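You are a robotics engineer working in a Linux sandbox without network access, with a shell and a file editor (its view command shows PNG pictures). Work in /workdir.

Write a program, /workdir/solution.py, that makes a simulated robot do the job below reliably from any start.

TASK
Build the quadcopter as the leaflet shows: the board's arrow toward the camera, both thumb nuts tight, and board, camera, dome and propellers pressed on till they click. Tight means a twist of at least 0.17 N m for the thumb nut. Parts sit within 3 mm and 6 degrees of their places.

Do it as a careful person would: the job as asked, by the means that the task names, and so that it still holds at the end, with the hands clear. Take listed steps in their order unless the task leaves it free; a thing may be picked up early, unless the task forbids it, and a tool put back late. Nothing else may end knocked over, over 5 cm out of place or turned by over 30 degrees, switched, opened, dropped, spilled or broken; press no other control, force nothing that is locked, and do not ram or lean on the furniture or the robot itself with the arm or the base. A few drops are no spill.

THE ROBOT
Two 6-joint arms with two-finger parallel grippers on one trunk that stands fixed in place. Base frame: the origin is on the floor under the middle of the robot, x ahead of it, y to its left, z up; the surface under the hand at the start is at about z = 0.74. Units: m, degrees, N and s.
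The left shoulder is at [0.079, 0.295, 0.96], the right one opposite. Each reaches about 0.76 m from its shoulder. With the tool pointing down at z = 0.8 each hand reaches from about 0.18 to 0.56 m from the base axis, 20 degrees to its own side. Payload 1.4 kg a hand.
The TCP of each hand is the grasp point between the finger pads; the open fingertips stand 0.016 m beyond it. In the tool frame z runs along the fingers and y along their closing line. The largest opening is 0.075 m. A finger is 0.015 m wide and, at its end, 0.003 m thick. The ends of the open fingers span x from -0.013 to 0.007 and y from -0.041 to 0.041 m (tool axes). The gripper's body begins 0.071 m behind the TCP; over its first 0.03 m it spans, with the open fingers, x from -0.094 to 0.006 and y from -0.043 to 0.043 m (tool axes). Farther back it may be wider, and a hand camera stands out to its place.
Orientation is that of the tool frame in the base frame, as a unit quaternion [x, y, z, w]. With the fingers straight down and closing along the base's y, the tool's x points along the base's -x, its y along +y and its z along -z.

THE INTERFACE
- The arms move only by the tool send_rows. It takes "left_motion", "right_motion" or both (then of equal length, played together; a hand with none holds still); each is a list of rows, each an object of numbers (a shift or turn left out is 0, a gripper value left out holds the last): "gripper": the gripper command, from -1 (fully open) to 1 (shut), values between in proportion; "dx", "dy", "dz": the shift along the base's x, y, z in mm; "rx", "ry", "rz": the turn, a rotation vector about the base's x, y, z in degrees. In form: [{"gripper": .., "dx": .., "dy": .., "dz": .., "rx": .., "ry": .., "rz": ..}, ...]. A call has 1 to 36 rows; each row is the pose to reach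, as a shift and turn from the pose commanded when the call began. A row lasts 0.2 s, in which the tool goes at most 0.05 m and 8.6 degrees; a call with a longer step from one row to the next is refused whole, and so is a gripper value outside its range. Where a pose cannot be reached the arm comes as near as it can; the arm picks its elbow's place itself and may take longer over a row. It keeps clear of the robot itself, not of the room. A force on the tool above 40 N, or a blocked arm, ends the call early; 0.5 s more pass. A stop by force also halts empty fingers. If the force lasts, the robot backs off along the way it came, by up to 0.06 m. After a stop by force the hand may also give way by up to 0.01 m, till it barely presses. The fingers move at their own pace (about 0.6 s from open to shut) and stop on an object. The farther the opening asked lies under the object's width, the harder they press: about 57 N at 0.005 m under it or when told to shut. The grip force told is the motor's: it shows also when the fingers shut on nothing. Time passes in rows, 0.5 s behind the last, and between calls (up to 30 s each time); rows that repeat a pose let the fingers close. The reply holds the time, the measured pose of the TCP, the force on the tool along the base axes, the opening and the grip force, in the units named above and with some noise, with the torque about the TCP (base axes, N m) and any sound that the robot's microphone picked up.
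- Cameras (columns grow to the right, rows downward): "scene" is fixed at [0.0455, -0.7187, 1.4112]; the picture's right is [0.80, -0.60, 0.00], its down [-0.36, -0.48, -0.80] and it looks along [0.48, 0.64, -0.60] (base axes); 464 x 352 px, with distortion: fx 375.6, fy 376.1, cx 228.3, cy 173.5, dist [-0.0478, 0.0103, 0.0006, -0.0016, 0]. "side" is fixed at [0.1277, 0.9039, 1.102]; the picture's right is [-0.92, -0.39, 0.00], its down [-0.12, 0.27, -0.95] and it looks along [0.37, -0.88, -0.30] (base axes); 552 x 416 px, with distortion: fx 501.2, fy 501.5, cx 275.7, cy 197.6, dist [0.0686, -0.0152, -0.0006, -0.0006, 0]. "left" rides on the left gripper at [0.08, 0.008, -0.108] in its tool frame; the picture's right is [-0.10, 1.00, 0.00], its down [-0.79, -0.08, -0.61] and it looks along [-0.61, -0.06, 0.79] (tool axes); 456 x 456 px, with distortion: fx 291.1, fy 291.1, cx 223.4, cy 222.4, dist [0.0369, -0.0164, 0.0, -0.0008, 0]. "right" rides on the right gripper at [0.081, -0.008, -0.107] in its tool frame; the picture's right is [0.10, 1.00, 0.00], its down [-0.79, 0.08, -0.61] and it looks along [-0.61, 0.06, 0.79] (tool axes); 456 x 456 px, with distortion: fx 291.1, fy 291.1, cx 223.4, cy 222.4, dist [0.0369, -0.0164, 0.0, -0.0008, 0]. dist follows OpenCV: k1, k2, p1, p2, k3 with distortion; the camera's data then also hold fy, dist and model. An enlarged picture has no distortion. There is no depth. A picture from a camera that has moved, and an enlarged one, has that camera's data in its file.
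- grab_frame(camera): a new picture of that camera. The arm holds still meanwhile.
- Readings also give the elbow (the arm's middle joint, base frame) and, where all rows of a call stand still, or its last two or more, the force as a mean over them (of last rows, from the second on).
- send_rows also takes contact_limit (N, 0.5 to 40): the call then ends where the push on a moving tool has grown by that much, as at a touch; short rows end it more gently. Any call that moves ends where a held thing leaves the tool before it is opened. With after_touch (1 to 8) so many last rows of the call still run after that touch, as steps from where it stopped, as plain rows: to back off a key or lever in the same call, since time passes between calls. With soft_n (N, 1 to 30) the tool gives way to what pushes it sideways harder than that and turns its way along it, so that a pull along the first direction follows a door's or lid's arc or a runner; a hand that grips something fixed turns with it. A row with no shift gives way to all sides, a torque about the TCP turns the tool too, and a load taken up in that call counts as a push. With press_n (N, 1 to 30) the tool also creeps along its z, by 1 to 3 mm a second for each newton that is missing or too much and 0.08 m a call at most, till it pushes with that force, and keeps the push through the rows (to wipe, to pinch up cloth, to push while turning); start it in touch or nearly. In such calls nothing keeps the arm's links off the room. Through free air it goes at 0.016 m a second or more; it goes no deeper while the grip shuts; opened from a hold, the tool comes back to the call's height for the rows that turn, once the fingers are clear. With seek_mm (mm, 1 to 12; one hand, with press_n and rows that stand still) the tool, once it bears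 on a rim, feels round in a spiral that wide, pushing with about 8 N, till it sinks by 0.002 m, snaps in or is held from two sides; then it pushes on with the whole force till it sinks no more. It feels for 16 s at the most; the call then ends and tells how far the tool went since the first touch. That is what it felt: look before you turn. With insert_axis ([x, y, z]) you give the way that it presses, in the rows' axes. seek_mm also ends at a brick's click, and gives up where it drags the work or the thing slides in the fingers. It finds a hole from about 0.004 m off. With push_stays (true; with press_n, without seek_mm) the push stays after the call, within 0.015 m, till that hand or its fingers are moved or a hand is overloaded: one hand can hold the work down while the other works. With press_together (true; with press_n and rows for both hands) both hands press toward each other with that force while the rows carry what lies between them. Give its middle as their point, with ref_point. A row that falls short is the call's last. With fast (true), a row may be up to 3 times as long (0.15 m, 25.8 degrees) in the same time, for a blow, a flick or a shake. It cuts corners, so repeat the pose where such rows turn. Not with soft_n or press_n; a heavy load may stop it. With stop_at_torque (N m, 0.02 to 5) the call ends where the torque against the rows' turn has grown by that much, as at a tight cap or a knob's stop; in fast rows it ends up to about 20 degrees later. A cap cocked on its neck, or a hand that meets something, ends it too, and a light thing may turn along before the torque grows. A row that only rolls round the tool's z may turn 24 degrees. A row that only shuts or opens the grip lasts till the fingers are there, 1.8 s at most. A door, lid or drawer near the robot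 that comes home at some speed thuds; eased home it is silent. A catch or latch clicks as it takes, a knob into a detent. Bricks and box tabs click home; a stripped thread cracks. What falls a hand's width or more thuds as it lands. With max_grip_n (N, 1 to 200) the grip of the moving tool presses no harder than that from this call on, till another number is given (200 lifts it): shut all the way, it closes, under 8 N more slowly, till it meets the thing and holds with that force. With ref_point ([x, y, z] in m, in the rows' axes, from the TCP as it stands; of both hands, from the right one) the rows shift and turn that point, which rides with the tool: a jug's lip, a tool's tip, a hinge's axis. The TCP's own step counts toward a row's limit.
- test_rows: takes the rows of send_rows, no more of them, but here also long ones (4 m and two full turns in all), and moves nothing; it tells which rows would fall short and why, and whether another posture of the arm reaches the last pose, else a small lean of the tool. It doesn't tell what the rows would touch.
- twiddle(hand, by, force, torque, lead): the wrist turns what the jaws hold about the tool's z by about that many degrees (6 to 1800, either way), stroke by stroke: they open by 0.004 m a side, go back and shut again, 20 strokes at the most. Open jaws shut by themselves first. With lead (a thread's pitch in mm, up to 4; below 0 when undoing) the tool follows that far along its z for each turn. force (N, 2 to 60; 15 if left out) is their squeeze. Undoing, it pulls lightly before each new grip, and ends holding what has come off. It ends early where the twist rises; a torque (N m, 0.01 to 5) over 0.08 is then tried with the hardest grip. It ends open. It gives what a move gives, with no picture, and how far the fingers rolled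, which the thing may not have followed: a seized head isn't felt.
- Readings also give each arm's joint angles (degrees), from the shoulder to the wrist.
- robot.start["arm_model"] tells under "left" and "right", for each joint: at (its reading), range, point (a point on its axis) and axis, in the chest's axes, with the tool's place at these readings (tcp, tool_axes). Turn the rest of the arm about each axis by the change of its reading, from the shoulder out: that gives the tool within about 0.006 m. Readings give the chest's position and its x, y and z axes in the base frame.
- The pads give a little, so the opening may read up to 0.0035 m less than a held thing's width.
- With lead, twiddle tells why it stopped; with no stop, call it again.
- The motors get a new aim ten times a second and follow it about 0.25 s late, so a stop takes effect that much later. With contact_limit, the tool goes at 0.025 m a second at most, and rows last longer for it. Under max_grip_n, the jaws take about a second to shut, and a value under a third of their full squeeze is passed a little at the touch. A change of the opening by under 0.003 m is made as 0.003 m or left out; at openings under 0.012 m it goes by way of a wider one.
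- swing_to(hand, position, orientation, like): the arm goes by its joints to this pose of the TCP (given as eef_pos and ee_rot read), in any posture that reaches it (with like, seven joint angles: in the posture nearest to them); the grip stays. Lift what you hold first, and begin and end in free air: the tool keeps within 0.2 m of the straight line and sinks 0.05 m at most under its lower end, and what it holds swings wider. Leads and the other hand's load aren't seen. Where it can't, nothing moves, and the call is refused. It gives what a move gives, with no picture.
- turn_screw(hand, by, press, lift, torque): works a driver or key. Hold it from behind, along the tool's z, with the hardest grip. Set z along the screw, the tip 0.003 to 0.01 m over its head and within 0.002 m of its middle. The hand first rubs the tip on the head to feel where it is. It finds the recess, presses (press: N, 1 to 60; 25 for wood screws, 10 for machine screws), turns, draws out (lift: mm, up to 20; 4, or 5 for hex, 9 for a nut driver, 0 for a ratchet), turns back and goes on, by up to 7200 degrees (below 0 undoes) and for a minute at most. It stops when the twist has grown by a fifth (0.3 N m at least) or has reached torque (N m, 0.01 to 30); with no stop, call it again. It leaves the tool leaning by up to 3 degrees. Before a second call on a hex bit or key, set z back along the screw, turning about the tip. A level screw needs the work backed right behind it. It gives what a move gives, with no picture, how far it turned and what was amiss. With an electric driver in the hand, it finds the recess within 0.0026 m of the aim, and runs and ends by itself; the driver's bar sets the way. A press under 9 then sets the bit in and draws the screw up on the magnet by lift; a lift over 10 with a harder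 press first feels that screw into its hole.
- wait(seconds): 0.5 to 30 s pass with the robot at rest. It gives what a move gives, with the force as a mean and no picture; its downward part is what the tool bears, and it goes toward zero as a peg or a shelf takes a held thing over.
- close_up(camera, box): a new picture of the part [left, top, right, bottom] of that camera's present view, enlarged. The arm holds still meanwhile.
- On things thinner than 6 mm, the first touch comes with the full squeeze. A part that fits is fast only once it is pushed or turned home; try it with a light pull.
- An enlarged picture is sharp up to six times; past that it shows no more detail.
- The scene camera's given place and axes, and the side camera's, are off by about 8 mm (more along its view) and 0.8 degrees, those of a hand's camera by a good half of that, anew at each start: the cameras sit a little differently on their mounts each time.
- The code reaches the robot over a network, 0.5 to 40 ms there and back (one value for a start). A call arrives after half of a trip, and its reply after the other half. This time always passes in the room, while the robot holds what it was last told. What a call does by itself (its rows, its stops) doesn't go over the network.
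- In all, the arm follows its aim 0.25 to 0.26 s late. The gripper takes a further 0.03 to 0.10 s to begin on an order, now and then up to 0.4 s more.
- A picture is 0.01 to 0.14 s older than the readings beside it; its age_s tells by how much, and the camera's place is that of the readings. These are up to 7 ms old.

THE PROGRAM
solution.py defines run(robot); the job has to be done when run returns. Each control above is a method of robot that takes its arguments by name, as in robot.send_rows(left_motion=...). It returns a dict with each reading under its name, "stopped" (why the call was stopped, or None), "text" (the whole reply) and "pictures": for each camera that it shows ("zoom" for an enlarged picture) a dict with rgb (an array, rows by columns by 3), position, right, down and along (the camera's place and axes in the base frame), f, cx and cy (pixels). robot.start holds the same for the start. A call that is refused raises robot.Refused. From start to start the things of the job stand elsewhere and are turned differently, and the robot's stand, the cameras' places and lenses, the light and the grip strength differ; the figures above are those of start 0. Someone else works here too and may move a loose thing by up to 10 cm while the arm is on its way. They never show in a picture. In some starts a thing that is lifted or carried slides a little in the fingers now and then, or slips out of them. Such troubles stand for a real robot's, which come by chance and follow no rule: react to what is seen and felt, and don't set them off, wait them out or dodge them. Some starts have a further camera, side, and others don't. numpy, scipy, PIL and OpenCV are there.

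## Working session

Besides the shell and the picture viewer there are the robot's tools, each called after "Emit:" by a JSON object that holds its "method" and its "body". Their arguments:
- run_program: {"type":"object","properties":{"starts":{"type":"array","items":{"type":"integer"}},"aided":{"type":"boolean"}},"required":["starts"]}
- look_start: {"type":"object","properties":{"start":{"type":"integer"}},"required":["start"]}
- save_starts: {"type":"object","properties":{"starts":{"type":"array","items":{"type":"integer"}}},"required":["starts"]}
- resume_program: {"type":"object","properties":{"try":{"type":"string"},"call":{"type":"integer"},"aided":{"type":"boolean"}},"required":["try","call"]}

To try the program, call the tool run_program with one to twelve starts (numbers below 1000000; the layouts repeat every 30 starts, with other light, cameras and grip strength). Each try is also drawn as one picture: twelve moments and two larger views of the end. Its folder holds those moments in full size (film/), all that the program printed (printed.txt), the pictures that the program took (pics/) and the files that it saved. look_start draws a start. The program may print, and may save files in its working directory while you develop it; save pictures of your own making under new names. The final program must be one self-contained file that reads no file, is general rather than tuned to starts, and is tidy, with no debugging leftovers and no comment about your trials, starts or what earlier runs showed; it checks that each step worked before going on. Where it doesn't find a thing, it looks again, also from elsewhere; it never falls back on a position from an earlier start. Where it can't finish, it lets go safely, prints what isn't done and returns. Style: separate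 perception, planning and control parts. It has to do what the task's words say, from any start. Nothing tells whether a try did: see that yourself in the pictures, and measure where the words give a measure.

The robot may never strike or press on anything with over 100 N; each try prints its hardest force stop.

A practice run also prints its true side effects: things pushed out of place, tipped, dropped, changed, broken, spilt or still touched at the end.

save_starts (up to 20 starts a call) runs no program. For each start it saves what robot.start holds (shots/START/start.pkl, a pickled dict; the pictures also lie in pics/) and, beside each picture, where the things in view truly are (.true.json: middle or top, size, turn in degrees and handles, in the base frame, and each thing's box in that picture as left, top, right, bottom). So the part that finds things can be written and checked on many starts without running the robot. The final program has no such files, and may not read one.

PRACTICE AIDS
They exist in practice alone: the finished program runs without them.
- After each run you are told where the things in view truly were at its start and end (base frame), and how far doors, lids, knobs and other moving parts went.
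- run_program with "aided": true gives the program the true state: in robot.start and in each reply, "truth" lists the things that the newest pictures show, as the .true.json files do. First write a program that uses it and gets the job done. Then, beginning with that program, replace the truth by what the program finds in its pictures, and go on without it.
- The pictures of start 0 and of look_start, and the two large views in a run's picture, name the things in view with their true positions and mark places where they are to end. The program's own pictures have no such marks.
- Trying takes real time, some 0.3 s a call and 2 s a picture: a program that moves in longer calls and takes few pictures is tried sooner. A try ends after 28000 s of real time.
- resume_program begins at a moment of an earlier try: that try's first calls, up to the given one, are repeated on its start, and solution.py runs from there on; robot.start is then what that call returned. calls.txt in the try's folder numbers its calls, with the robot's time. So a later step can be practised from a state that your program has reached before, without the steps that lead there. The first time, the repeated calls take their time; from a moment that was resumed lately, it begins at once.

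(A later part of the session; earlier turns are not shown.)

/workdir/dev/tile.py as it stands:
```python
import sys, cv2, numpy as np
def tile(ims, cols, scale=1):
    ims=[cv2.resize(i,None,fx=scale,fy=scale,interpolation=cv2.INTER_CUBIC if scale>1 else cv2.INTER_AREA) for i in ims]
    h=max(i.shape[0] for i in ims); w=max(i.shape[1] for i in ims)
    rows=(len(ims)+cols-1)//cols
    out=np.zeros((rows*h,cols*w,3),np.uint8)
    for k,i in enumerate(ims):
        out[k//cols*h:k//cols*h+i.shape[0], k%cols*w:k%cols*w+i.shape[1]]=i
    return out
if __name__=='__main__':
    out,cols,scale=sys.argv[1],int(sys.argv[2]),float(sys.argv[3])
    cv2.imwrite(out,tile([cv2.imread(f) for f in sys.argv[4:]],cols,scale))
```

Emit:
{"method": "run_program", "body": {"starts": [0,1,2,3,4,5,6,7,8,9,10,11]}}

```text
start 0: the program crashed; ended at 6 s after 5 calls; force stops 0; side effects: none; picture: runs/010_start0/film.png
truly, at the start (base frame, m): quadcopter hub middle [0.515, 0.034, 0.773], turned 179.0 degrees; motor arm middle [0.477, -0.193, 0.765], turned -165.0 degrees; rotor guard middle [0.454, -0.354, 0.754], turned 132.0 degrees; motor arm middle [0.459, 0.146, 0.765], turned -178.0 degrees; rotor guard middle [0.621, 0.267, 0.754], turned 89.0 degrees; motor arm middle [0.481, 0.264, 0.765], turned 92.0 degrees; rotor guard middle [0.596, 0.393, 0.754], turned -78.0 degrees; motor arm middle [0.634, -0.167, 0.765], turned -113.0 degrees; rotor guard middle [0.678, -0.345, 0.754], turned -71.0 degrees; top plate middle [0.49, -0.1, 0.748], turned 0.0 degrees; flight battery middle [0.295, 0.305, 0.755], turned 24.0 degrees; kit propeller middle [0.295, -0.302, 0.748], turned -96.0 degrees; kit propeller middle [0.364, 0.382, 0.748], turned 175.0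 degrees; kit propeller middle [0.442, 0.426, 0.748], turned 1.0 degrees; kit propeller middle [0.374, 0.022, 0.748], turned 3.0 degrees; control board middle [0.372, 0.31, 0.745], turned 150.0 degrees
truly, at the end (base frame, m): quadcopter hub middle [0.515, 0.034, 0.773], turned 179.0 degrees; motor arm middle [0.477, -0.193, 0.765], turned -165.0 degrees; rotor guard middle [0.454, -0.354, 0.754], turned 132.0 degrees; motor arm middle [0.459, 0.146, 0.765], turned -178.0 degrees; rotor guard middle [0.621, 0.267, 0.754], turned 89.0 degrees; motor arm middle [0.481, 0.264, 0.765], turned 92.0 degrees; rotor guard middle [0.596, 0.393, 0.754], turned -78.0 degrees; motor arm middle [0.634, -0.167, 0.765], turned -113.0 degrees; rotor guard middle [0.678, -0.345, 0.754], turned -71.0 degrees; top plate middle [0.49, -0.1, 0.748], turned 0.0 degrees; flight battery middle [0.295, 0.305, 0.755], turned 24.0 degrees; kit propeller middle [0.295, -0.302, 0.748], turned -96.0 degrees; kit propeller middle [0.364, 0.382, 0.748], turned 175.0 degrees; kit propeller middle [0.442, 0.426, 0.748], turned 1.0 degrees; kit propeller middle [0.374, 0.022, 0.748], turned 3.0 degrees; control board middle [0.372, 0.31, 0.745], turned 150.0 degrees
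Traceback (most recent call last):
  File "solution.py", line 833, in run
    log.append(dict(kind='frame',h=h.name,i=i,p=h.picture(),r=h.reply))
                                                ~~~~~~~~~^^
  File "solution.py", line 740, in picture
    picture = self._note(self.robot.grab_frame(camera=self.name))['pictures'][self.name]
              ~~~~~~~~~~^^^^^^^^^^^^^^^^^^^^^^^^^^^^^^^^^^^^^^^^^
  File "solution.py", line 725, in _note
    self.reply, self.opening = reply, reply[self.name + '_width']
                                      ~~~~~^^^^^^^^^^^^^^^^^^^^^^
KeyError: 'left_width'

start 1: the program crashed; ended at 7 s after 5 calls; force stops 0; side effects: none; picture: runs/010_start1/film.png
truly, at the start (base frame, m): quadcopter hub middle [0.455, -0.007, 0.773], turned -76.0 degrees; motor arm middle [0.413, -0.27, 0.765], turned -89.0 degrees; rotor guard middle [0.568, -0.235, 0.754], turned -81.0 degrees; motor arm middle [0.277, 0.347, 0.765], turned -48.0 degrees; rotor guard middle [0.522, 0.197, 0.754], turned 154.0 degrees; motor arm middle [0.399, 0.174, 0.765], turned 110.0 degrees; rotor guard middle [0.576, 0.336, 0.754], turned 97.0 degrees; motor arm middle [0.343, -0.421, 0.765], turned 6.0 degrees; rotor guard middle [0.597, -0.371, 0.754], turned -84.0 degrees; top plate middle [0.44, -0.15, 0.748], turned 0.0 degrees; flight battery middle [0.605, -0.102, 0.755], turned -87.0 degrees; kit propeller middle [0.312, -0.329, 0.748], turned -23.0 degrees; kit propeller middle [0.399, 0.308, 0.748], turned 9.0 degrees; kit propeller middle [0.416, 0.381, 0.748], turned 6.0 degrees; kit propeller middle [0.311, -0.216, 0.748], turned 124.0 degrees; control board middle [0.314, 0.063, 0.745], turned 84.0 degrees
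truly, at the end (base frame, m): quadcopter hub middle [0.455, -0.007, 0.773], turned -76.0 degrees; motor arm middle [0.413, -0.27, 0.765], turned -89.0 degrees; rotor guard middle [0.568, -0.235, 0.754], turned -81.0 degrees; motor arm middle [0.277, 0.347, 0.765], turned -48.0 degrees; rotor guard middle [0.522, 0.197, 0.754], turned 154.0 degrees; motor arm middle [0.399, 0.174, 0.765], turned 110.0 degrees; rotor guard middle [0.576, 0.336, 0.754], turned 97.0 degrees; motor arm middle [0.343, -0.421, 0.765], turned 6.0 degrees; rotor guard middle [0.597, -0.371, 0.754], turned -84.0 degrees; top plate middle [0.44, -0.15, 0.748], turned 0.0 degrees; flight battery middle [0.605, -0.102, 0.755], turned -87.0 degrees; kit propeller middle [0.312, -0.329, 0.748], turned -23.0 degrees; kit propeller middle [0.399, 0.308, 0.748], turned 9.0 degrees; kit propeller middle [0.416, 0.381, 0.748], turned 6.0 degrees; kit propeller middle [0.311, -0.216, 0.748], turned 124.0 degrees; control board middle [0.314, 0.063, 0.745], turned 84.0 degrees
Traceback (most recent call last):
  File "solution.py", line 833, in run
    log.append(dict(kind='frame',h=h.name,i=i,p=h.picture(),r=h.reply))
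                                                ~~~~~~~~~^^
  File "solution.py", line 740, in picture
    picture = self._note(self.robot.grab_frame(camera=self.name))['pictures'][self.name]
              ~~~~~~~~~~^^^^^^^^^^^^^^^^^^^^^^^^^^^^^^^^^^^^^^^^^
  File "solution.py", line 725, in _note
    self.reply, self.opening = reply, reply[self.name + '_width']
                                      ~~~~~^^^^^^^^^^^^^^^^^^^^^^
KeyError: 'left_width'

start 2: the program crashed; ended at 4 s after 5 calls; force stops 0; side effects: none; picture: runs/010_start2/film.png
truly, at the start (base frame, m): quadcopter hub middle [0.361, 0.173, 0.773], turned -72.0 degrees; motor arm middle [0.359, -0.213, 0.765], turned 0.0 degrees; rotor guard middle [0.585, -0.192, 0.754], turned -90.0 degrees; motor arm middle [0.357, 0.314, 0.765], turned 17.0 degrees; rotor guard middle [0.605, 0.209, 0.754], turned 61.0 degrees; motor arm middle [0.52, 0.059, 0.765], turned 134.0 degrees; rotor guard middle [0.596, 0.359, 0.754], turned 101.0 degrees; motor arm middle [0.323, -0.337, 0.765], turned -21.0 degrees; rotor guard middle [0.718, -0.258, 0.754], turned -157.0 degrees; top plate middle [0.499, -0.079, 0.748], turned -21.0 degrees; flight battery middle [0.642, -0.072, 0.755], turned -178.0 degrees; kit propeller middle [0.459, -0.339, 0.748], turned 20.0 degrees; kit propeller middle [0.414, 0.38, 0.748], turned 4.0 degrees; kit propeller middle [0.439, 0.431, 0.748], turned 0.0 degrees; kit propeller middle [0.55, -0.318, 0.748], turned 82.0 degrees; control board middle [0.304, 0.427, 0.745], turned -86.0 degrees
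truly, at the end (base frame, m): quadcopter hub middle [0.361, 0.173, 0.773], turned -72.0 degrees; motor arm middle [0.359, -0.213, 0.765], turned 0.0 degrees; rotor guard middle [0.585, -0.192, 0.754], turned -90.0 degrees; motor arm middle [0.357, 0.314, 0.765], turned 17.0 degrees; rotor guard middle [0.605, 0.209, 0.754], turned 61.0 degrees; motor arm middle [0.52, 0.059, 0.765], turned 134.0 degrees; rotor guard middle [0.596, 0.359, 0.754], turned 101.0 degrees; motor arm middle [0.323, -0.337, 0.765], turned -21.0 degrees; rotor guard middle [0.718, -0.258, 0.754], turned -157.0 degrees; top plate middle [0.499, -0.079, 0.748], turned -21.0 degrees; flight battery middle [0.642, -0.072, 0.755], turned -178.0 degrees; kit propeller middle [0.459, -0.339, 0.748], turned 20.0 degrees; kit propeller middle [0.414, 0.38, 0.748], turned 4.0 degrees; kit propeller middle [0.439, 0.431, 0.748], turned 0.0 degrees; kit propeller middle [0.55, -0.318, 0.748], turned 82.0 degrees; control board middle [0.304, 0.427, 0.745], turned -86.0 degrees
Traceback (most recent call last):
  File "solution.py", line 833, in run
    log.append(dict(kind='frame',h=h.name,i=i,p=h.picture(),r=h.reply))
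                                                ~~~~~~~~~^^
  File "solution.py", line 740, in picture
    picture = self._note(self.robot.grab_frame(camera=self.name))['pictures'][self.name]
              ~~~~~~~~~~^^^^^^^^^^^^^^^^^^^^^^^^^^^^^^^^^^^^^^^^^
  File "solution.py", line 725, in _note
    self.reply, self.opening = reply, reply[self.name + '_width']
                                      ~~~~~^^^^^^^^^^^^^^^^^^^^^^
KeyError: 'left_width'

start 3: the program crashed; ended at 5 s after 5 calls; force stops 0; side effects: none; picture: runs/010_start3/film.png
truly, at the start (base frame, m): quadcopter hub middle [0.482, 0.038, 0.773], turned -95.0 degrees; motor arm middle [0.373, -0.203, 0.765], turned 152.0 degrees; rotor guard middle [0.66, -0.21, 0.754], turned -93.0 degrees; motor arm middle [0.401, 0.292, 0.765], turned 92.0 degrees; rotor guard middle [0.579, 0.253, 0.754], turned 64.0 degrees; motor arm middle [0.47, 0.287, 0.765], turned 90.0 degrees; rotor guard middle [0.617, 0.398, 0.754], turned 84.0 degrees; motor arm middle [0.476, -0.225, 0.765], turned -78.0 degrees; rotor guard middle [0.62, -0.355, 0.754], turned 42.0 degrees; top plate middle [0.49, -0.1, 0.748], turned 0.0 degrees; flight battery middle [0.444, 0.192, 0.755], turned -78.0 degrees; kit propeller middle [0.341, -0.346, 0.748], turned -38.0 degrees; kit propeller middle [0.446, 0.414, 0.748], turned 17.0 degrees; kit propeller middle [0.336, 0.266, 0.748], turned 83.0 degrees; kit propeller middle [0.474, -0.367, 0.748], turned 8.0 degrees; control board middle [0.364, 0.012, 0.745], turned 148.0 degrees
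truly, at the end (base frame, m): quadcopter hub middle [0.482, 0.038, 0.773], turned -95.0 degrees; motor arm middle [0.373, -0.203, 0.765], turned 152.0 degrees; rotor guard middle [0.66, -0.21, 0.754], turned -93.0 degrees; motor arm middle [0.401, 0.292, 0.765], turned 92.0 degrees; rotor guard middle [0.579, 0.253, 0.754], turned 64.0 degrees; motor arm middle [0.47, 0.287, 0.765], turned 90.0 degrees; rotor guard middle [0.617, 0.398, 0.754], turned 84.0 degrees; motor arm middle [0.476, -0.225, 0.765], turned -78.0 degrees; rotor guard middle [0.62, -0.355, 0.754], turned 42.0 degrees; top plate middle [0.49, -0.1, 0.748], turned 0.0 degrees; flight battery middle [0.444, 0.192, 0.755], turned -78.0 degrees; kit propeller middle [0.341, -0.346, 0.748], turned -38.0 degrees; kit propeller middle [0.446, 0.414, 0.748], turned 17.0 degrees; kit propeller middle [0.336, 0.266, 0.748], turned 83.0 degrees; kit propeller middle [0.474, -0.367, 0.748], turned 8.0 degrees; control board middle [0.364, 0.012, 0.745], turned 148.0 degrees
Traceback (most recent call last):
  File "solution.py", line 833, in run
    log.append(dict(kind='frame',h=h.name,i=i,p=h.picture(),r=h.reply))
                                                ~~~~~~~~~^^
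  File "solution.py", line 740, in picture
    picture = self._note(self.robot.grab_frame(camera=self.name))['pictures'][self.name]
              ~~~~~~~~~~^^^^^^^^^^^^^^^^^^^^^^^^^^^^^^^^^^^^^^^^^
  File "solution.py", line 725, in _note
    self.reply, self.opening = reply, reply[self.name + '_width']
                                      ~~~~~^^^^^^^^^^^^^^^^^^^^^^
KeyError: 'left_width'

start 4: the program crashed; ended at 6 s after 5 calls; force stops 0; side effects: none; picture: runs/010_start4/film.png
truly, at the start (base frame, m): quadcopter hub middle [0.484, 0.092, 0.773], turned -91.0 degrees; motor arm middle [0.356, -0.156, 0.765], turned -66.0 degrees; rotor guard middle [0.626, -0.115, 0.754], turned -83.0 degrees; motor arm middle [0.366, 0.393, 0.765], turned 95.0 degrees; rotor guard middle [0.616, 0.289, 0.754], turned 7.0 degrees; motor arm middle [0.485, 0.35, 0.765], turned 91.0 degrees; rotor guard middle [0.589, 0.429, 0.754], turned 87.0 degrees; motor arm middle [0.461, -0.166, 0.765], turned -89.0 degrees; rotor guard middle [0.683, -0.257, 0.754], turned -97.0 degrees; top plate middle [0.49, -0.05, 0.748], turned 0.0 degrees; flight battery middle [0.498, 0.224, 0.755], turned 27.0 degrees; kit propeller middle [0.333, -0.282, 0.748], turned 122.0 degrees; kit propeller middle [0.365, 0.258, 0.748], turned -89.0 degrees; kit propeller middle [0.465, 0.474, 0.748], turned -6.0 degrees; kit propeller middle [0.529, -0.234, 0.748], turned 116.0 degrees; control board middle [0.424, 0.252, 0.745], turned -78.0 degrees
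truly, at the end (base frame, m): quadcopter hub middle [0.484, 0.092, 0.773], turned -91.0 degrees; motor arm middle [0.356, -0.156, 0.765], turned -66.0 degrees; rotor guard middle [0.626, -0.115, 0.754], turned -83.0 degrees; motor arm middle [0.366, 0.393, 0.765], turned 95.0 degrees; rotor guard middle [0.616, 0.289, 0.754], turned 7.0 degrees; motor arm middle [0.485, 0.35, 0.765], turned 91.0 degrees; rotor guard middle [0.589, 0.429, 0.754], turned 87.0 degrees; motor arm middle [0.461, -0.166, 0.765], turned -89.0 degrees; rotor guard middle [0.683, -0.257, 0.754], turned -97.0 degrees; top plate middle [0.49, -0.05, 0.748], turned 0.0 degrees; flight battery middle [0.498, 0.224, 0.755], turned 27.0 degrees; kit propeller middle [0.333, -0.282, 0.748], turned 122.0 degrees; kit propeller middle [0.365, 0.258, 0.748], turned -89.0 degrees; kit propeller middle [0.465, 0.474, 0.748], turned -6.0 degrees; kit propeller middle [0.529, -0.234, 0.748], turned 116.0 degrees; control board middle [0.424, 0.252, 0.745], turned -78.0 degrees
Traceback (most recent call last):
  File "solution.py", line 833, in run
    log.append(dict(kind='frame',h=h.name,i=i,p=h.picture(),r=h.reply))
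                                                ~~~~~~~~~^^
  File "solution.py", line 740, in picture
    picture = self._note(self.robot.grab_frame(camera=self.name))['pictures'][self.name]
              ~~~~~~~~~~^^^^^^^^^^^^^^^^^^^^^^^^^^^^^^^^^^^^^^^^^
  File "solution.py", line 725, in _note
    self.reply, self.opening = reply, reply[self.name + '_width']
                                      ~~~~~^^^^^^^^^^^^^^^^^^^^^^
KeyError: 'left_width'

start 5: the program crashed; ended at 6 s after 5 calls; force stops 0; side effects: none; picture: runs/010_start5/film.png
truly, at the start (base frame, m): quadcopter hub middle [0.45, -0.015, 0.773], turned -90.0 degrees; motor arm middle [0.314, -0.292, 0.765], turned -125.0 degrees; rotor guard middle [0.539, -0.169, 0.754], turned -147.0 degrees; motor arm middle [0.293, 0.314, 0.765], turned -8.0 degrees; rotor guard middle [0.59, 0.215, 0.754], turned 85.0 degrees; motor arm middle [0.375, 0.138, 0.765], turned -61.0 degrees; rotor guard middle [0.546, 0.347, 0.754], turned 77.0 degrees; motor arm middle [0.418, -0.284, 0.765], turned -97.0 degrees; rotor guard middle [0.576, -0.386, 0.754], turned -92.0 degrees; top plate middle [0.295, 0.001, 0.748], turned 9.0 degrees; flight battery middle [0.577, 0.084, 0.755], turned -49.0 degrees; kit propeller middle [0.534, -0.288, 0.748], turned 10.0 degrees; kit propeller middle [0.423, 0.352, 0.748], turned -73.0 degrees; kit propeller middle [0.302, 0.378, 0.748], turned -169.0 degrees; kit propeller middle [0.308, -0.163, 0.748], turned 179.0 degrees; control board middle [0.255, 0.216, 0.745], turned 9.0 degrees
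truly, at the end (base frame, m): quadcopter hub middle [0.45, -0.015, 0.773], turned -90.0 degrees; motor arm middle [0.314, -0.292, 0.765], turned -125.0 degrees; rotor guard middle [0.539, -0.169, 0.754], turned -147.0 degrees; motor arm middle [0.293, 0.314, 0.765], turned -8.0 degrees; rotor guard middle [0.59, 0.215, 0.754], turned 85.0 degrees; motor arm middle [0.375, 0.138, 0.765], turned -61.0 degrees; rotor guard middle [0.546, 0.347, 0.754], turned 77.0 degrees; motor arm middle [0.418, -0.284, 0.765], turned -97.0 degrees; rotor guard middle [0.576, -0.386, 0.754], turned -92.0 degrees; top plate middle [0.295, 0.001, 0.748], turned 9.0 degrees; flight battery middle [0.577, 0.084, 0.755], turned -49.0 degrees; kit propeller middle [0.534, -0.288, 0.748], turned 10.0 degrees; kit propeller middle [0.423, 0.352, 0.748], turned -73.0 degrees; kit propeller middle [0.302, 0.378, 0.748], turned -169.0 degrees; kit propeller middle [0.308, -0.163, 0.748], turned 179.0 degrees; control board middle [0.255, 0.216, 0.745], turned 9.0 degrees
Traceback (most recent call last):
  File "solution.py", line 833, in run
    log.append(dict(kind='frame',h=h.name,i=i,p=h.picture(),r=h.reply))
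                                                ~~~~~~~~~^^
  File "solution.py", line 740, in picture
    picture = self._note(self.robot.grab_frame(camera=self.name))['pictures'][self.name]
              ~~~~~~~~~~^^^^^^^^^^^^^^^^^^^^^^^^^^^^^^^^^^^^^^^^^
  File "solution.py", line 725, in _note
    self.reply, self.opening = reply, reply[self.name + '_width']
                                      ~~~~~^^^^^^^^^^^^^^^^^^^^^^
KeyError: 'left_width'

start 6: the program crashed; ended at 6 s after 5 calls; force stops 0; side effects: none; picture: runs/010_start6/film.png
truly, at the start (base frame, m): quadcopter hub middle [0.477, -0.106, 0.773], turned -90.0 degrees; motor arm middle [0.32, -0.23, 0.765], turned -109.0 degrees; rotor guard middle [0.629, -0.321, 0.754], turned 166.0 degrees; motor arm middle [0.32, 0.235, 0.765], turned 3.0 degrees; rotor guard middle [0.632, 0.088, 0.754], turned 96.0 degrees; motor arm middle [0.429, 0.138, 0.765], turned 93.0 degrees; rotor guard middle [0.651, 0.241, 0.754], turned -4.0 degrees; motor arm middle [0.485, -0.363, 0.765], turned -89.0 degrees; rotor guard middle [0.732, -0.5, 0.754], turned 149.0 degrees; top plate middle [0.479, -0.238, 0.748], turned -2.0 degrees; flight battery middle [0.468, 0.023, 0.755], turned -110.0 degrees; kit propeller middle [0.359, -0.459, 0.748], turned 14.0 degrees; kit propeller middle [0.34, 0.093, 0.748], turned 136.0 degrees; kit propeller middle [0.488, 0.265, 0.748], turned 16.0 degrees; kit propeller middle [0.326, -0.346, 0.748], turned -30.0 degrees; control board middle [0.662, -0.114, 0.745], turned 158.0 degrees
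truly, at the end (base frame, m): quadcopter hub middle [0.477, -0.106, 0.773], turned -90.0 degrees; motor arm middle [0.32, -0.23, 0.765], turned -109.0 degrees; rotor guard middle [0.629, -0.321, 0.754], turned 166.0 degrees; motor arm middle [0.32, 0.235, 0.765], turned 3.0 degrees; rotor guard middle [0.632, 0.088, 0.754], turned 96.0 degrees; motor arm middle [0.429, 0.138, 0.765], turned 93.0 degrees; rotor guard middle [0.651, 0.241, 0.754], turned -4.0 degrees; motor arm middle [0.485, -0.363, 0.765], turned -89.0 degrees; rotor guard middle [0.732, -0.5, 0.754], turned 149.0 degrees; top plate middle [0.479, -0.238, 0.748], turned -2.0 degrees; flight battery middle [0.468, 0.023, 0.755], turned -110.0 degrees; kit propeller middle [0.359, -0.459, 0.748], turned 14.0 degrees; kit propeller middle [0.34, 0.093, 0.748], turned 136.0 degrees; kit propeller middle [0.488, 0.265, 0.748], turned 16.0 degrees; kit propeller middle [0.326, -0.346, 0.748], turned -30.0 degrees; control board middle [0.662, -0.114, 0.745], turned 158.0 degrees
Traceback (most recent call last):
  File "solution.py", line 833, in run
    log.append(dict(kind='frame',h=h.name,i=i,p=h.picture(),r=h.reply))
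                                                ~~~~~~~~~^^
  File "solution.py", line 740, in picture
    picture = self._note(self.robot.grab_frame(camera=self.name))['pictures'][self.name]
              ~~~~~~~~~~^^^^^^^^^^^^^^^^^^^^^^^^^^^^^^^^^^^^^^^^^
  File "solution.py", line 725, in _note
    self.reply, self.opening = reply, reply[self.name + '_width']
                                      ~~~~~^^^^^^^^^^^^^^^^^^^^^^
KeyError: 'left_width'

start 7: the program crashed; ended at 6 s after 5 calls; force stops 0; side effects: none; picture: runs/010_start7/film.png
truly, at the start (base frame, m): quadcopter hub middle [0.516, 0.001, 0.773], turned -3.0 degrees; motor arm middle [0.344, -0.304, 0.765], turned 28.0 degrees; rotor guard middle [0.584, -0.249, 0.754], turned -88.0 degrees; motor arm middle [0.4, 0.151, 0.765], turned 104.0 degrees; rotor guard middle [0.618, 0.225, 0.754], turned 93.0 degrees; motor arm middle [0.479, 0.231, 0.765], turned 94.0 degrees; rotor guard middle [0.599, 0.338, 0.754], turned 89.0 degrees; motor arm middle [0.468, -0.265, 0.765], turned -85.0 degrees; rotor guard middle [0.542, -0.411, 0.754], turned 69.0 degrees; top plate middle [0.501, -0.148, 0.748], turned 0.0 degrees; flight battery middle [0.665, 0.088, 0.755], turned -172.0 degrees; kit propeller middle [0.355, -0.39, 0.748], turned 160.0 degrees; kit propeller middle [0.365, 0.301, 0.748], turned -156.0 degrees; kit propeller middle [0.468, 0.357, 0.748], turned -3.0 degrees; kit propeller middle [0.769, -0.384, 0.748], turned -99.0 degrees; control board middle [0.372, 0.055, 0.745], turned 71.0 degrees
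truly, at the end (base frame, m): quadcopter hub middle [0.516, 0.001, 0.773], turned -3.0 degrees; motor arm middle [0.344, -0.304, 0.765], turned 28.0 degrees; rotor guard middle [0.584, -0.249, 0.754], turned -88.0 degrees; motor arm middle [0.4, 0.151, 0.765], turned 104.0 degrees; rotor guard middle [0.618, 0.225, 0.754], turned 93.0 degrees; motor arm middle [0.479, 0.231, 0.765], turned 94.0 degrees; rotor guard middle [0.599, 0.338, 0.754], turned 89.0 degrees; motor arm middle [0.468, -0.265, 0.765], turned -85.0 degrees; rotor guard middle [0.542, -0.411, 0.754], turned 69.0 degrees; top plate middle [0.501, -0.148, 0.748], turned 0.0 degrees; flight battery middle [0.665, 0.088, 0.755], turned -172.0 degrees; kit propeller middle [0.355, -0.39, 0.748], turned 160.0 degrees; kit propeller middle [0.365, 0.301, 0.748], turned -156.0 degrees; kit propeller middle [0.468, 0.357, 0.748], turned -3.0 degrees; kit propeller middle [0.769, -0.384, 0.748], turned -99.0 degrees; control board middle [0.372, 0.055, 0.745], turned 71.0 degrees
Traceback (most recent call last):
  File "solution.py", line 833, in run
    log.append(dict(kind='frame',h=h.name,i=i,p=h.picture(),r=h.reply))
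                                                ~~~~~~~~~^^
  File "solution.py", line 740, in picture
    picture = self._note(self.robot.grab_frame(camera=self.name))['pictures'][self.name]
              ~~~~~~~~~~^^^^^^^^^^^^^^^^^^^^^^^^^^^^^^^^^^^^^^^^^
  File "solution.py", line 725, in _note
    self.reply, self.opening = reply, reply[self.name + '_width']
                                      ~~~~~^^^^^^^^^^^^^^^^^^^^^^
KeyError: 'left_width'

start 8: the program crashed; ended at 4 s after 5 calls; force stops 0; side effects: none; picture: runs/010_start8/film.png
truly, at the start (base frame, m): quadcopter hub middle [0.49, 0.254, 0.773], turned -99.0 degrees; motor arm middle [0.293, 0.083, 0.765], turned 84.0 degrees; rotor guard middle [0.585, 0.008, 0.754], turned -90.0 degrees; motor arm middle [0.336, 0.21, 0.765], turned -173.0 degrees; rotor guard middle [0.555, 0.47, 0.754], turned 96.0 degrees; motor arm middle [0.416, 0.542, 0.765], turned -102.0 degrees; rotor guard middle [0.57, 0.591, 0.754], turned 85.0 degrees; motor arm middle [0.443, -0.041, 0.765], turned 76.0 degrees; rotor guard middle [0.604, -0.121, 0.754], turned 5.0 degrees; top plate middle [0.457, 0.098, 0.748], turned 2.0 degrees; flight battery middle [0.612, 0.202, 0.755], turned -2.0 degrees; kit propeller middle [0.327, -0.101, 0.748], turned 177.0 degrees; kit propeller middle [0.338, 0.411, 0.748], turned -24.0 degrees; kit propeller middle [0.388, 0.634, 0.748], turned -6.0 degrees; kit propeller middle [0.484, -0.147, 0.748], turned 27.0 degrees; control board middle [0.424, 0.399, 0.745], turned -6.0 degrees
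truly, at the end (base frame, m): quadcopter hub middle [0.49, 0.254, 0.773], turned -99.0 degrees; motor arm middle [0.293, 0.083, 0.765], turned 84.0 degrees; rotor guard middle [0.585, 0.008, 0.754], turned -90.0 degrees; motor arm middle [0.336, 0.21, 0.765], turned -173.0 degrees; rotor guard middle [0.555, 0.47, 0.754], turned 96.0 degrees; motor arm middle [0.416, 0.542, 0.765], turned -102.0 degrees; rotor guard middle [0.57, 0.591, 0.754], turned 85.0 degrees; motor arm middle [0.443, -0.041, 0.765], turned 76.0 degrees; rotor guard middle [0.604, -0.121, 0.754], turned 5.0 degrees; top plate middle [0.457, 0.098, 0.748], turned 2.0 degrees; flight battery middle [0.612, 0.202, 0.755], turned -2.0 degrees; kit propeller middle [0.327, -0.101, 0.748], turned 177.0 degrees; kit propeller middle [0.338, 0.411, 0.748], turned -24.0 degrees; kit propeller middle [0.388, 0.634, 0.748], turned -6.0 degrees; kit propeller middle [0.484, -0.147, 0.748], turned 27.0 degrees; control board middle [0.424, 0.399, 0.745], turned -6.0 degrees
Traceback (most recent call last):
  File "solution.py", line 833, in run
    log.append(dict(kind='frame',h=h.name,i=i,p=h.picture(),r=h.reply))
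                                                ~~~~~~~~~^^
  File "solution.py", line 740, in picture
    picture = self._note(self.robot.grab_frame(camera=self.name))['pictures'][self.name]
              ~~~~~~~~~~^^^^^^^^^^^^^^^^^^^^^^^^^^^^^^^^^^^^^^^^^
  File "solution.py", line 725, in _note
    self.reply, self.opening = reply, reply[self.name + '_width']
                                      ~~~~~^^^^^^^^^^^^^^^^^^^^^^
KeyError: 'left_width'

start 9: the program crashed; ended at 6 s after 5 calls; force stops 0; side effects: none; picture: runs/010_start9/film.png
truly, at the start (base frame, m): quadcopter hub middle [0.497, 0.059, 0.773], turned -106.0 degrees; motor arm middle [0.33, -0.231, 0.765], turned 43.0 degrees; rotor guard middle [0.668, -0.179, 0.754], turned -71.0 degrees; motor arm middle [0.407, 0.241, 0.765], turned 82.0 degrees; rotor guard middle [0.599, 0.27, 0.754], turned 76.0 degrees; motor arm middle [0.484, 0.22, 0.765], turned 93.0 degrees; rotor guard middle [0.578, 0.392, 0.754], turned 90.0 degrees; motor arm middle [0.48, -0.25, 0.765], turned -100.0 degrees; rotor guard middle [0.72, -0.324, 0.754], turned 166.0 degrees; top plate middle [0.511, -0.093, 0.748], turned -6.0 degrees; flight battery middle [0.34, 0.098, 0.755], turned -56.0 degrees; kit propeller middle [0.379, -0.365, 0.748], turned 178.0 degrees; kit propeller middle [0.302, 0.265, 0.748], turned 172.0 degrees; kit propeller middle [0.339, 0.429, 0.748], turned 1.0 degrees; kit propeller middle [0.418, -0.278, 0.748], turned 92.0 degrees; control board middle [0.299, 0.347, 0.745], turned 104.0 degrees
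truly, at the end (base frame, m): quadcopter hub middle [0.497, 0.059, 0.773], turned -106.0 degrees; motor arm middle [0.33, -0.231, 0.765], turned 43.0 degrees; rotor guard middle [0.668, -0.179, 0.754], turned -71.0 degrees; motor arm middle [0.407, 0.241, 0.765], turned 82.0 degrees; rotor guard middle [0.599, 0.27, 0.754], turned 76.0 degrees; motor arm middle [0.484, 0.22, 0.765], turned 93.0 degrees; rotor guard middle [0.578, 0.392, 0.754], turned 90.0 degrees; motor arm middle [0.48, -0.25, 0.765], turned -100.0 degrees; rotor guard middle [0.72, -0.324, 0.754], turned 166.0 degrees; top plate middle [0.511, -0.093, 0.748], turned -6.0 degrees; flight battery middle [0.34, 0.098, 0.755], turned -56.0 degrees; kit propeller middle [0.379, -0.365, 0.748], turned 178.0 degrees; kit propeller middle [0.302, 0.265, 0.748], turned 172.0 degrees; kit propeller middle [0.339, 0.429, 0.748], turned 1.0 degrees; kit propeller middle [0.418, -0.278, 0.748], turned 92.0 degrees; control board middle [0.299, 0.347, 0.745], turned 104.0 degrees
Traceback (most recent call last):
  File "solution.py", line 833, in run
    log.append(dict(kind='frame',h=h.name,i=i,p=h.picture(),r=h.reply))
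                                                ~~~~~~~~~^^
  File "solution.py", line 740, in picture
    picture = self._note(self.robot.grab_frame(camera=self.name))['pictures'][self.name]
              ~~~~~~~~~~^^^^^^^^^^^^^^^^^^^^^^^^^^^^^^^^^^^^^^^^^
  File "solution.py", line 725, in _note
    self.reply, self.opening = reply, reply[self.name + '_width']
                                      ~~~~~^^^^^^^^^^^^^^^^^^^^^^
KeyError: 'left_width'

start 10: the program crashed; ended at 6 s after 5 calls; force stops 0; side effects: none; picture: runs/010_start10/film.png
truly, at the start (base frame, m): quadcopter hub middle [0.45, -0.015, 0.773], turned -90.0 degrees; motor arm middle [0.388, -0.265, 0.765], turned -90.0 degrees; rotor guard middle [0.513, -0.261, 0.754], turned -94.0 degrees; motor arm middle [0.286, 0.252, 0.765], turned -28.0 degrees; rotor guard middle [0.576, 0.17, 0.754], turned 110.0 degrees; motor arm middle [0.425, 0.237, 0.765], turned 90.0 degrees; rotor guard middle [0.572, 0.343, 0.754], turned -92.0 degrees; motor arm middle [0.414, -0.388, 0.765], turned 1.0 degrees; rotor guard middle [0.572, -0.381, 0.754], turned -87.0 degrees; top plate middle [0.455, -0.15, 0.748], turned 1.0 degrees; flight battery middle [0.614, 0.028, 0.755], turned -80.0 degrees; kit propeller middle [0.594, -0.118, 0.748], turned 74.0 degrees; kit propeller middle [0.27, 0.023, 0.748], turned -177.0 degrees; kit propeller middle [0.393, 0.33, 0.748], turned 10.0 degrees; kit propeller middle [0.272, -0.275, 0.748], turned -118.0 degrees; control board middle [0.284, -0.183, 0.745], turned 144.0 degrees
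truly, at the end (base frame, m): quadcopter hub middle [0.45, -0.015, 0.773], turned -90.0 degrees; motor arm middle [0.388, -0.265, 0.765], turned -90.0 degrees; rotor guard middle [0.513, -0.261, 0.754], turned -94.0 degrees; motor arm middle [0.286, 0.252, 0.765], turned -28.0 degrees; rotor guard middle [0.576, 0.17, 0.754], turned 110.0 degrees; motor arm middle [0.425, 0.237, 0.765], turned 90.0 degrees; rotor guard middle [0.572, 0.343, 0.754], turned -92.0 degrees; motor arm middle [0.414, -0.388, 0.765], turned 1.0 degrees; rotor guard middle [0.572, -0.381, 0.754], turned -87.0 degrees; top plate middle [0.455, -0.15, 0.748], turned 1.0 degrees; flight battery middle [0.614, 0.028, 0.755], turned -80.0 degrees; kit propeller middle [0.594, -0.118, 0.748], turned 74.0 degrees; kit propeller middle [0.27, 0.023, 0.748], turned -177.0 degrees; kit propeller middle [0.393, 0.33, 0.748], turned 10.0 degrees; kit propeller middle [0.272, -0.275, 0.748], turned -118.0 degrees; control board middle [0.284, -0.183, 0.745], turned 144.0 degrees
Traceback (most recent call last):
  File "solution.py", line 833, in run
    log.append(dict(kind='frame',h=h.name,i=i,p=h.picture(),r=h.reply))
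                                                ~~~~~~~~~^^
  File "solution.py", line 740, in picture
    picture = self._note(self.robot.grab_frame(camera=self.name))['pictures'][self.name]
              ~~~~~~~~~~^^^^^^^^^^^^^^^^^^^^^^^^^^^^^^^^^^^^^^^^^
  File "solution.py", line 725, in _note
    self.reply, self.opening = reply, reply[self.name + '_width']
                                      ~~~~~^^^^^^^^^^^^^^^^^^^^^^
KeyError: 'left_width'

start 11: the program crashed; ended at 6 s after 5 calls; force stops 0; side effects: none; picture: runs/010_start11/film.png
truly, at the start (base frame, m): quadcopter hub middle [0.467, -0.115, 0.773], turned -90.0 degrees; motor arm middle [0.269, -0.342, 0.765], turned -40.0 degrees; rotor guard middle [0.543, -0.354, 0.754], turned -87.0 degrees; motor arm middle [0.39, 0.107, 0.765], turned -179.0 degrees; rotor guard middle [0.577, 0.102, 0.754], turned -156.0 degrees; motor arm middle [0.266, 0.141, 0.765], turned 55.0 degrees; rotor guard middle [0.573, 0.24, 0.754], turned 97.0 degrees; motor arm middle [0.429, -0.377, 0.765], turned -77.0 degrees; rotor guard middle [0.553, -0.475, 0.754], turned -94.0 degrees; top plate middle [0.44, -0.25, 0.748], turned 0.0 degrees; flight battery middle [0.272, -0.215, 0.755], turned 159.0 degrees; kit propeller middle [0.311, -0.437, 0.748], turned -14.0 degrees; kit propeller middle [0.361, 0.002, 0.748], turned 166.0 degrees; kit propeller middle [0.472, 0.077, 0.748], turned -90.0 degrees; kit propeller middle [0.411, -0.503, 0.748], turned 7.0 degrees; control board middle [0.385, 0.226, 0.745], turned 156.0 degrees
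truly, at the end (base frame, m): quadcopter hub middle [0.467, -0.115, 0.773], turned -90.0 degrees; motor arm middle [0.269, -0.342, 0.765], turned -40.0 degrees; rotor guard middle [0.543, -0.354, 0.754], turned -87.0 degrees; motor arm middle [0.39, 0.107, 0.765], turned -179.0 degrees; rotor guard middle [0.577, 0.102, 0.754], turned -156.0 degrees; motor arm middle [0.266, 0.141, 0.765], turned 55.0 degrees; rotor guard middle [0.573, 0.24, 0.754], turned 97.0 degrees; motor arm middle [0.429, -0.377, 0.765], turned -77.0 degrees; rotor guard middle [0.553, -0.475, 0.754], turned -94.0 degrees; top plate middle [0.44, -0.25, 0.748], turned 0.0 degrees; flight battery middle [0.272, -0.215, 0.755], turned 159.0 degrees; kit propeller middle [0.311, -0.437, 0.748], turned -14.0 degrees; kit propeller middle [0.361, 0.002, 0.748], turned 166.0 degrees; kit propeller middle [0.472, 0.077, 0.748], turned -90.0 degrees; kit propeller middle [0.411, -0.503, 0.748], turned 7.0 degrees; control board middle [0.385, 0.226, 0.745], turned 156.0 degrees
Traceback (most recent call last):
  File "solution.py", line 833, in run
    log.append(dict(kind='frame',h=h.name,i=i,p=h.picture(),r=h.reply))
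                                                ~~~~~~~~~^^
  File "solution.py", line 740, in picture
    picture = self._note(self.robot.grab_frame(camera=self.name))['pictures'][self.name]
              ~~~~~~~~~~^^^^^^^^^^^^^^^^^^^^^^^^^^^^^^^^^^^^^^^^^
  File "solution.py", line 725, in _note
    self.reply, self.opening = reply, reply[self.name + '_width']
                                      ~~~~~^^^^^^^^^^^^^^^^^^^^^^
KeyError: 'left_width'
```

```bash
cd /workdir; ls runs | tail -12
```

```text
010_start0
010_start1
010_start10
010_start11
010_start2
010_start3
010_start4
010_start5
010_start6
010_start7
010_start8
010_start9
```

```bash
cd /workdir && ls && ls src dev && wc -l src/*.py && cat dev/mk.sh dev/lib.py
```

```text
dev
pics
runs
shots
solution.py
src
start0
v
dev:
allt.pkl
ba.pkl
ba.py
base.py
camsz.py
ex1.py
ex2.py
ex3.py
fing.py
fp.json
fr.py
kinerr.py
kinerr2.py
lay.py
lay2.py
lib.py
mk.sh
ov.py
ov2.py
par.json
pm.py
rect.py
scene5.py
setp.py
showlog.py
t1.py
t2.py
t3.py
tile.py
x_survey.py

src:
a_geom.py
b_solid.py
c_parts.py
d_fit.py
e_kin.py
i_hand.py
  106 src/a_geom.py
  157 src/b_solid.py
  115 src/c_parts.py
  191 src/d_fit.py
  124 src/e_kin.py
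  120 src/i_hand.py
  813 total
#!/bin/bash
# usage: mk.sh tail.py ...  -> solution.py
cd /workdir; python3 - "$@" <<'PY'
import sys,glob
parts=[open(f).read().strip('\n') for f in sorted(glob.glob('src/*.py'))+sys.argv[1:]]
open('solution.py','w').write('\n\n\n'.join(parts)+'\n')
compile(open('solution.py').read(),'s','exec')
PY
import sys,os,json,pickle,time,glob
sys.path.insert(0,'/workdir/dev')
for f in sorted(glob.glob('/workdir/src/*.py')): exec(compile(open(f).read(),f,'exec'))
from tile import tile
np.set_printoptions(linewidth=220,suppress=True,precision=2)
U=np.array([MM]*3+[DEG]*3)
def overlay(view,items,scale=2,flip=True):
    im=np.clip(view.rgb*np.array([190,185,170]),0,255).astype(np.uint8)[:,:,::-1]
    im=cv2.resize(im,None,fx=scale,fy=scale,interpolation=cv2.INTER_CUBIC)
    for k,(m,T) in enumerate(items):
        o=Outline(view,m,T,[x for j,x in enumerate(items) if j!=k],spacing=5/scale)
        for q,s in zip(view.pixels(apply(T,o.points)),o.signed):
            x,y=((q+.5)*scale-.5).round().astype(int); im[y:y+1+(scale>1.4),x:x+1+(scale>1.4)]=(0,255,0) if s else (255,0,255)
    return im[::-1,::-1].copy() if flip else im
```

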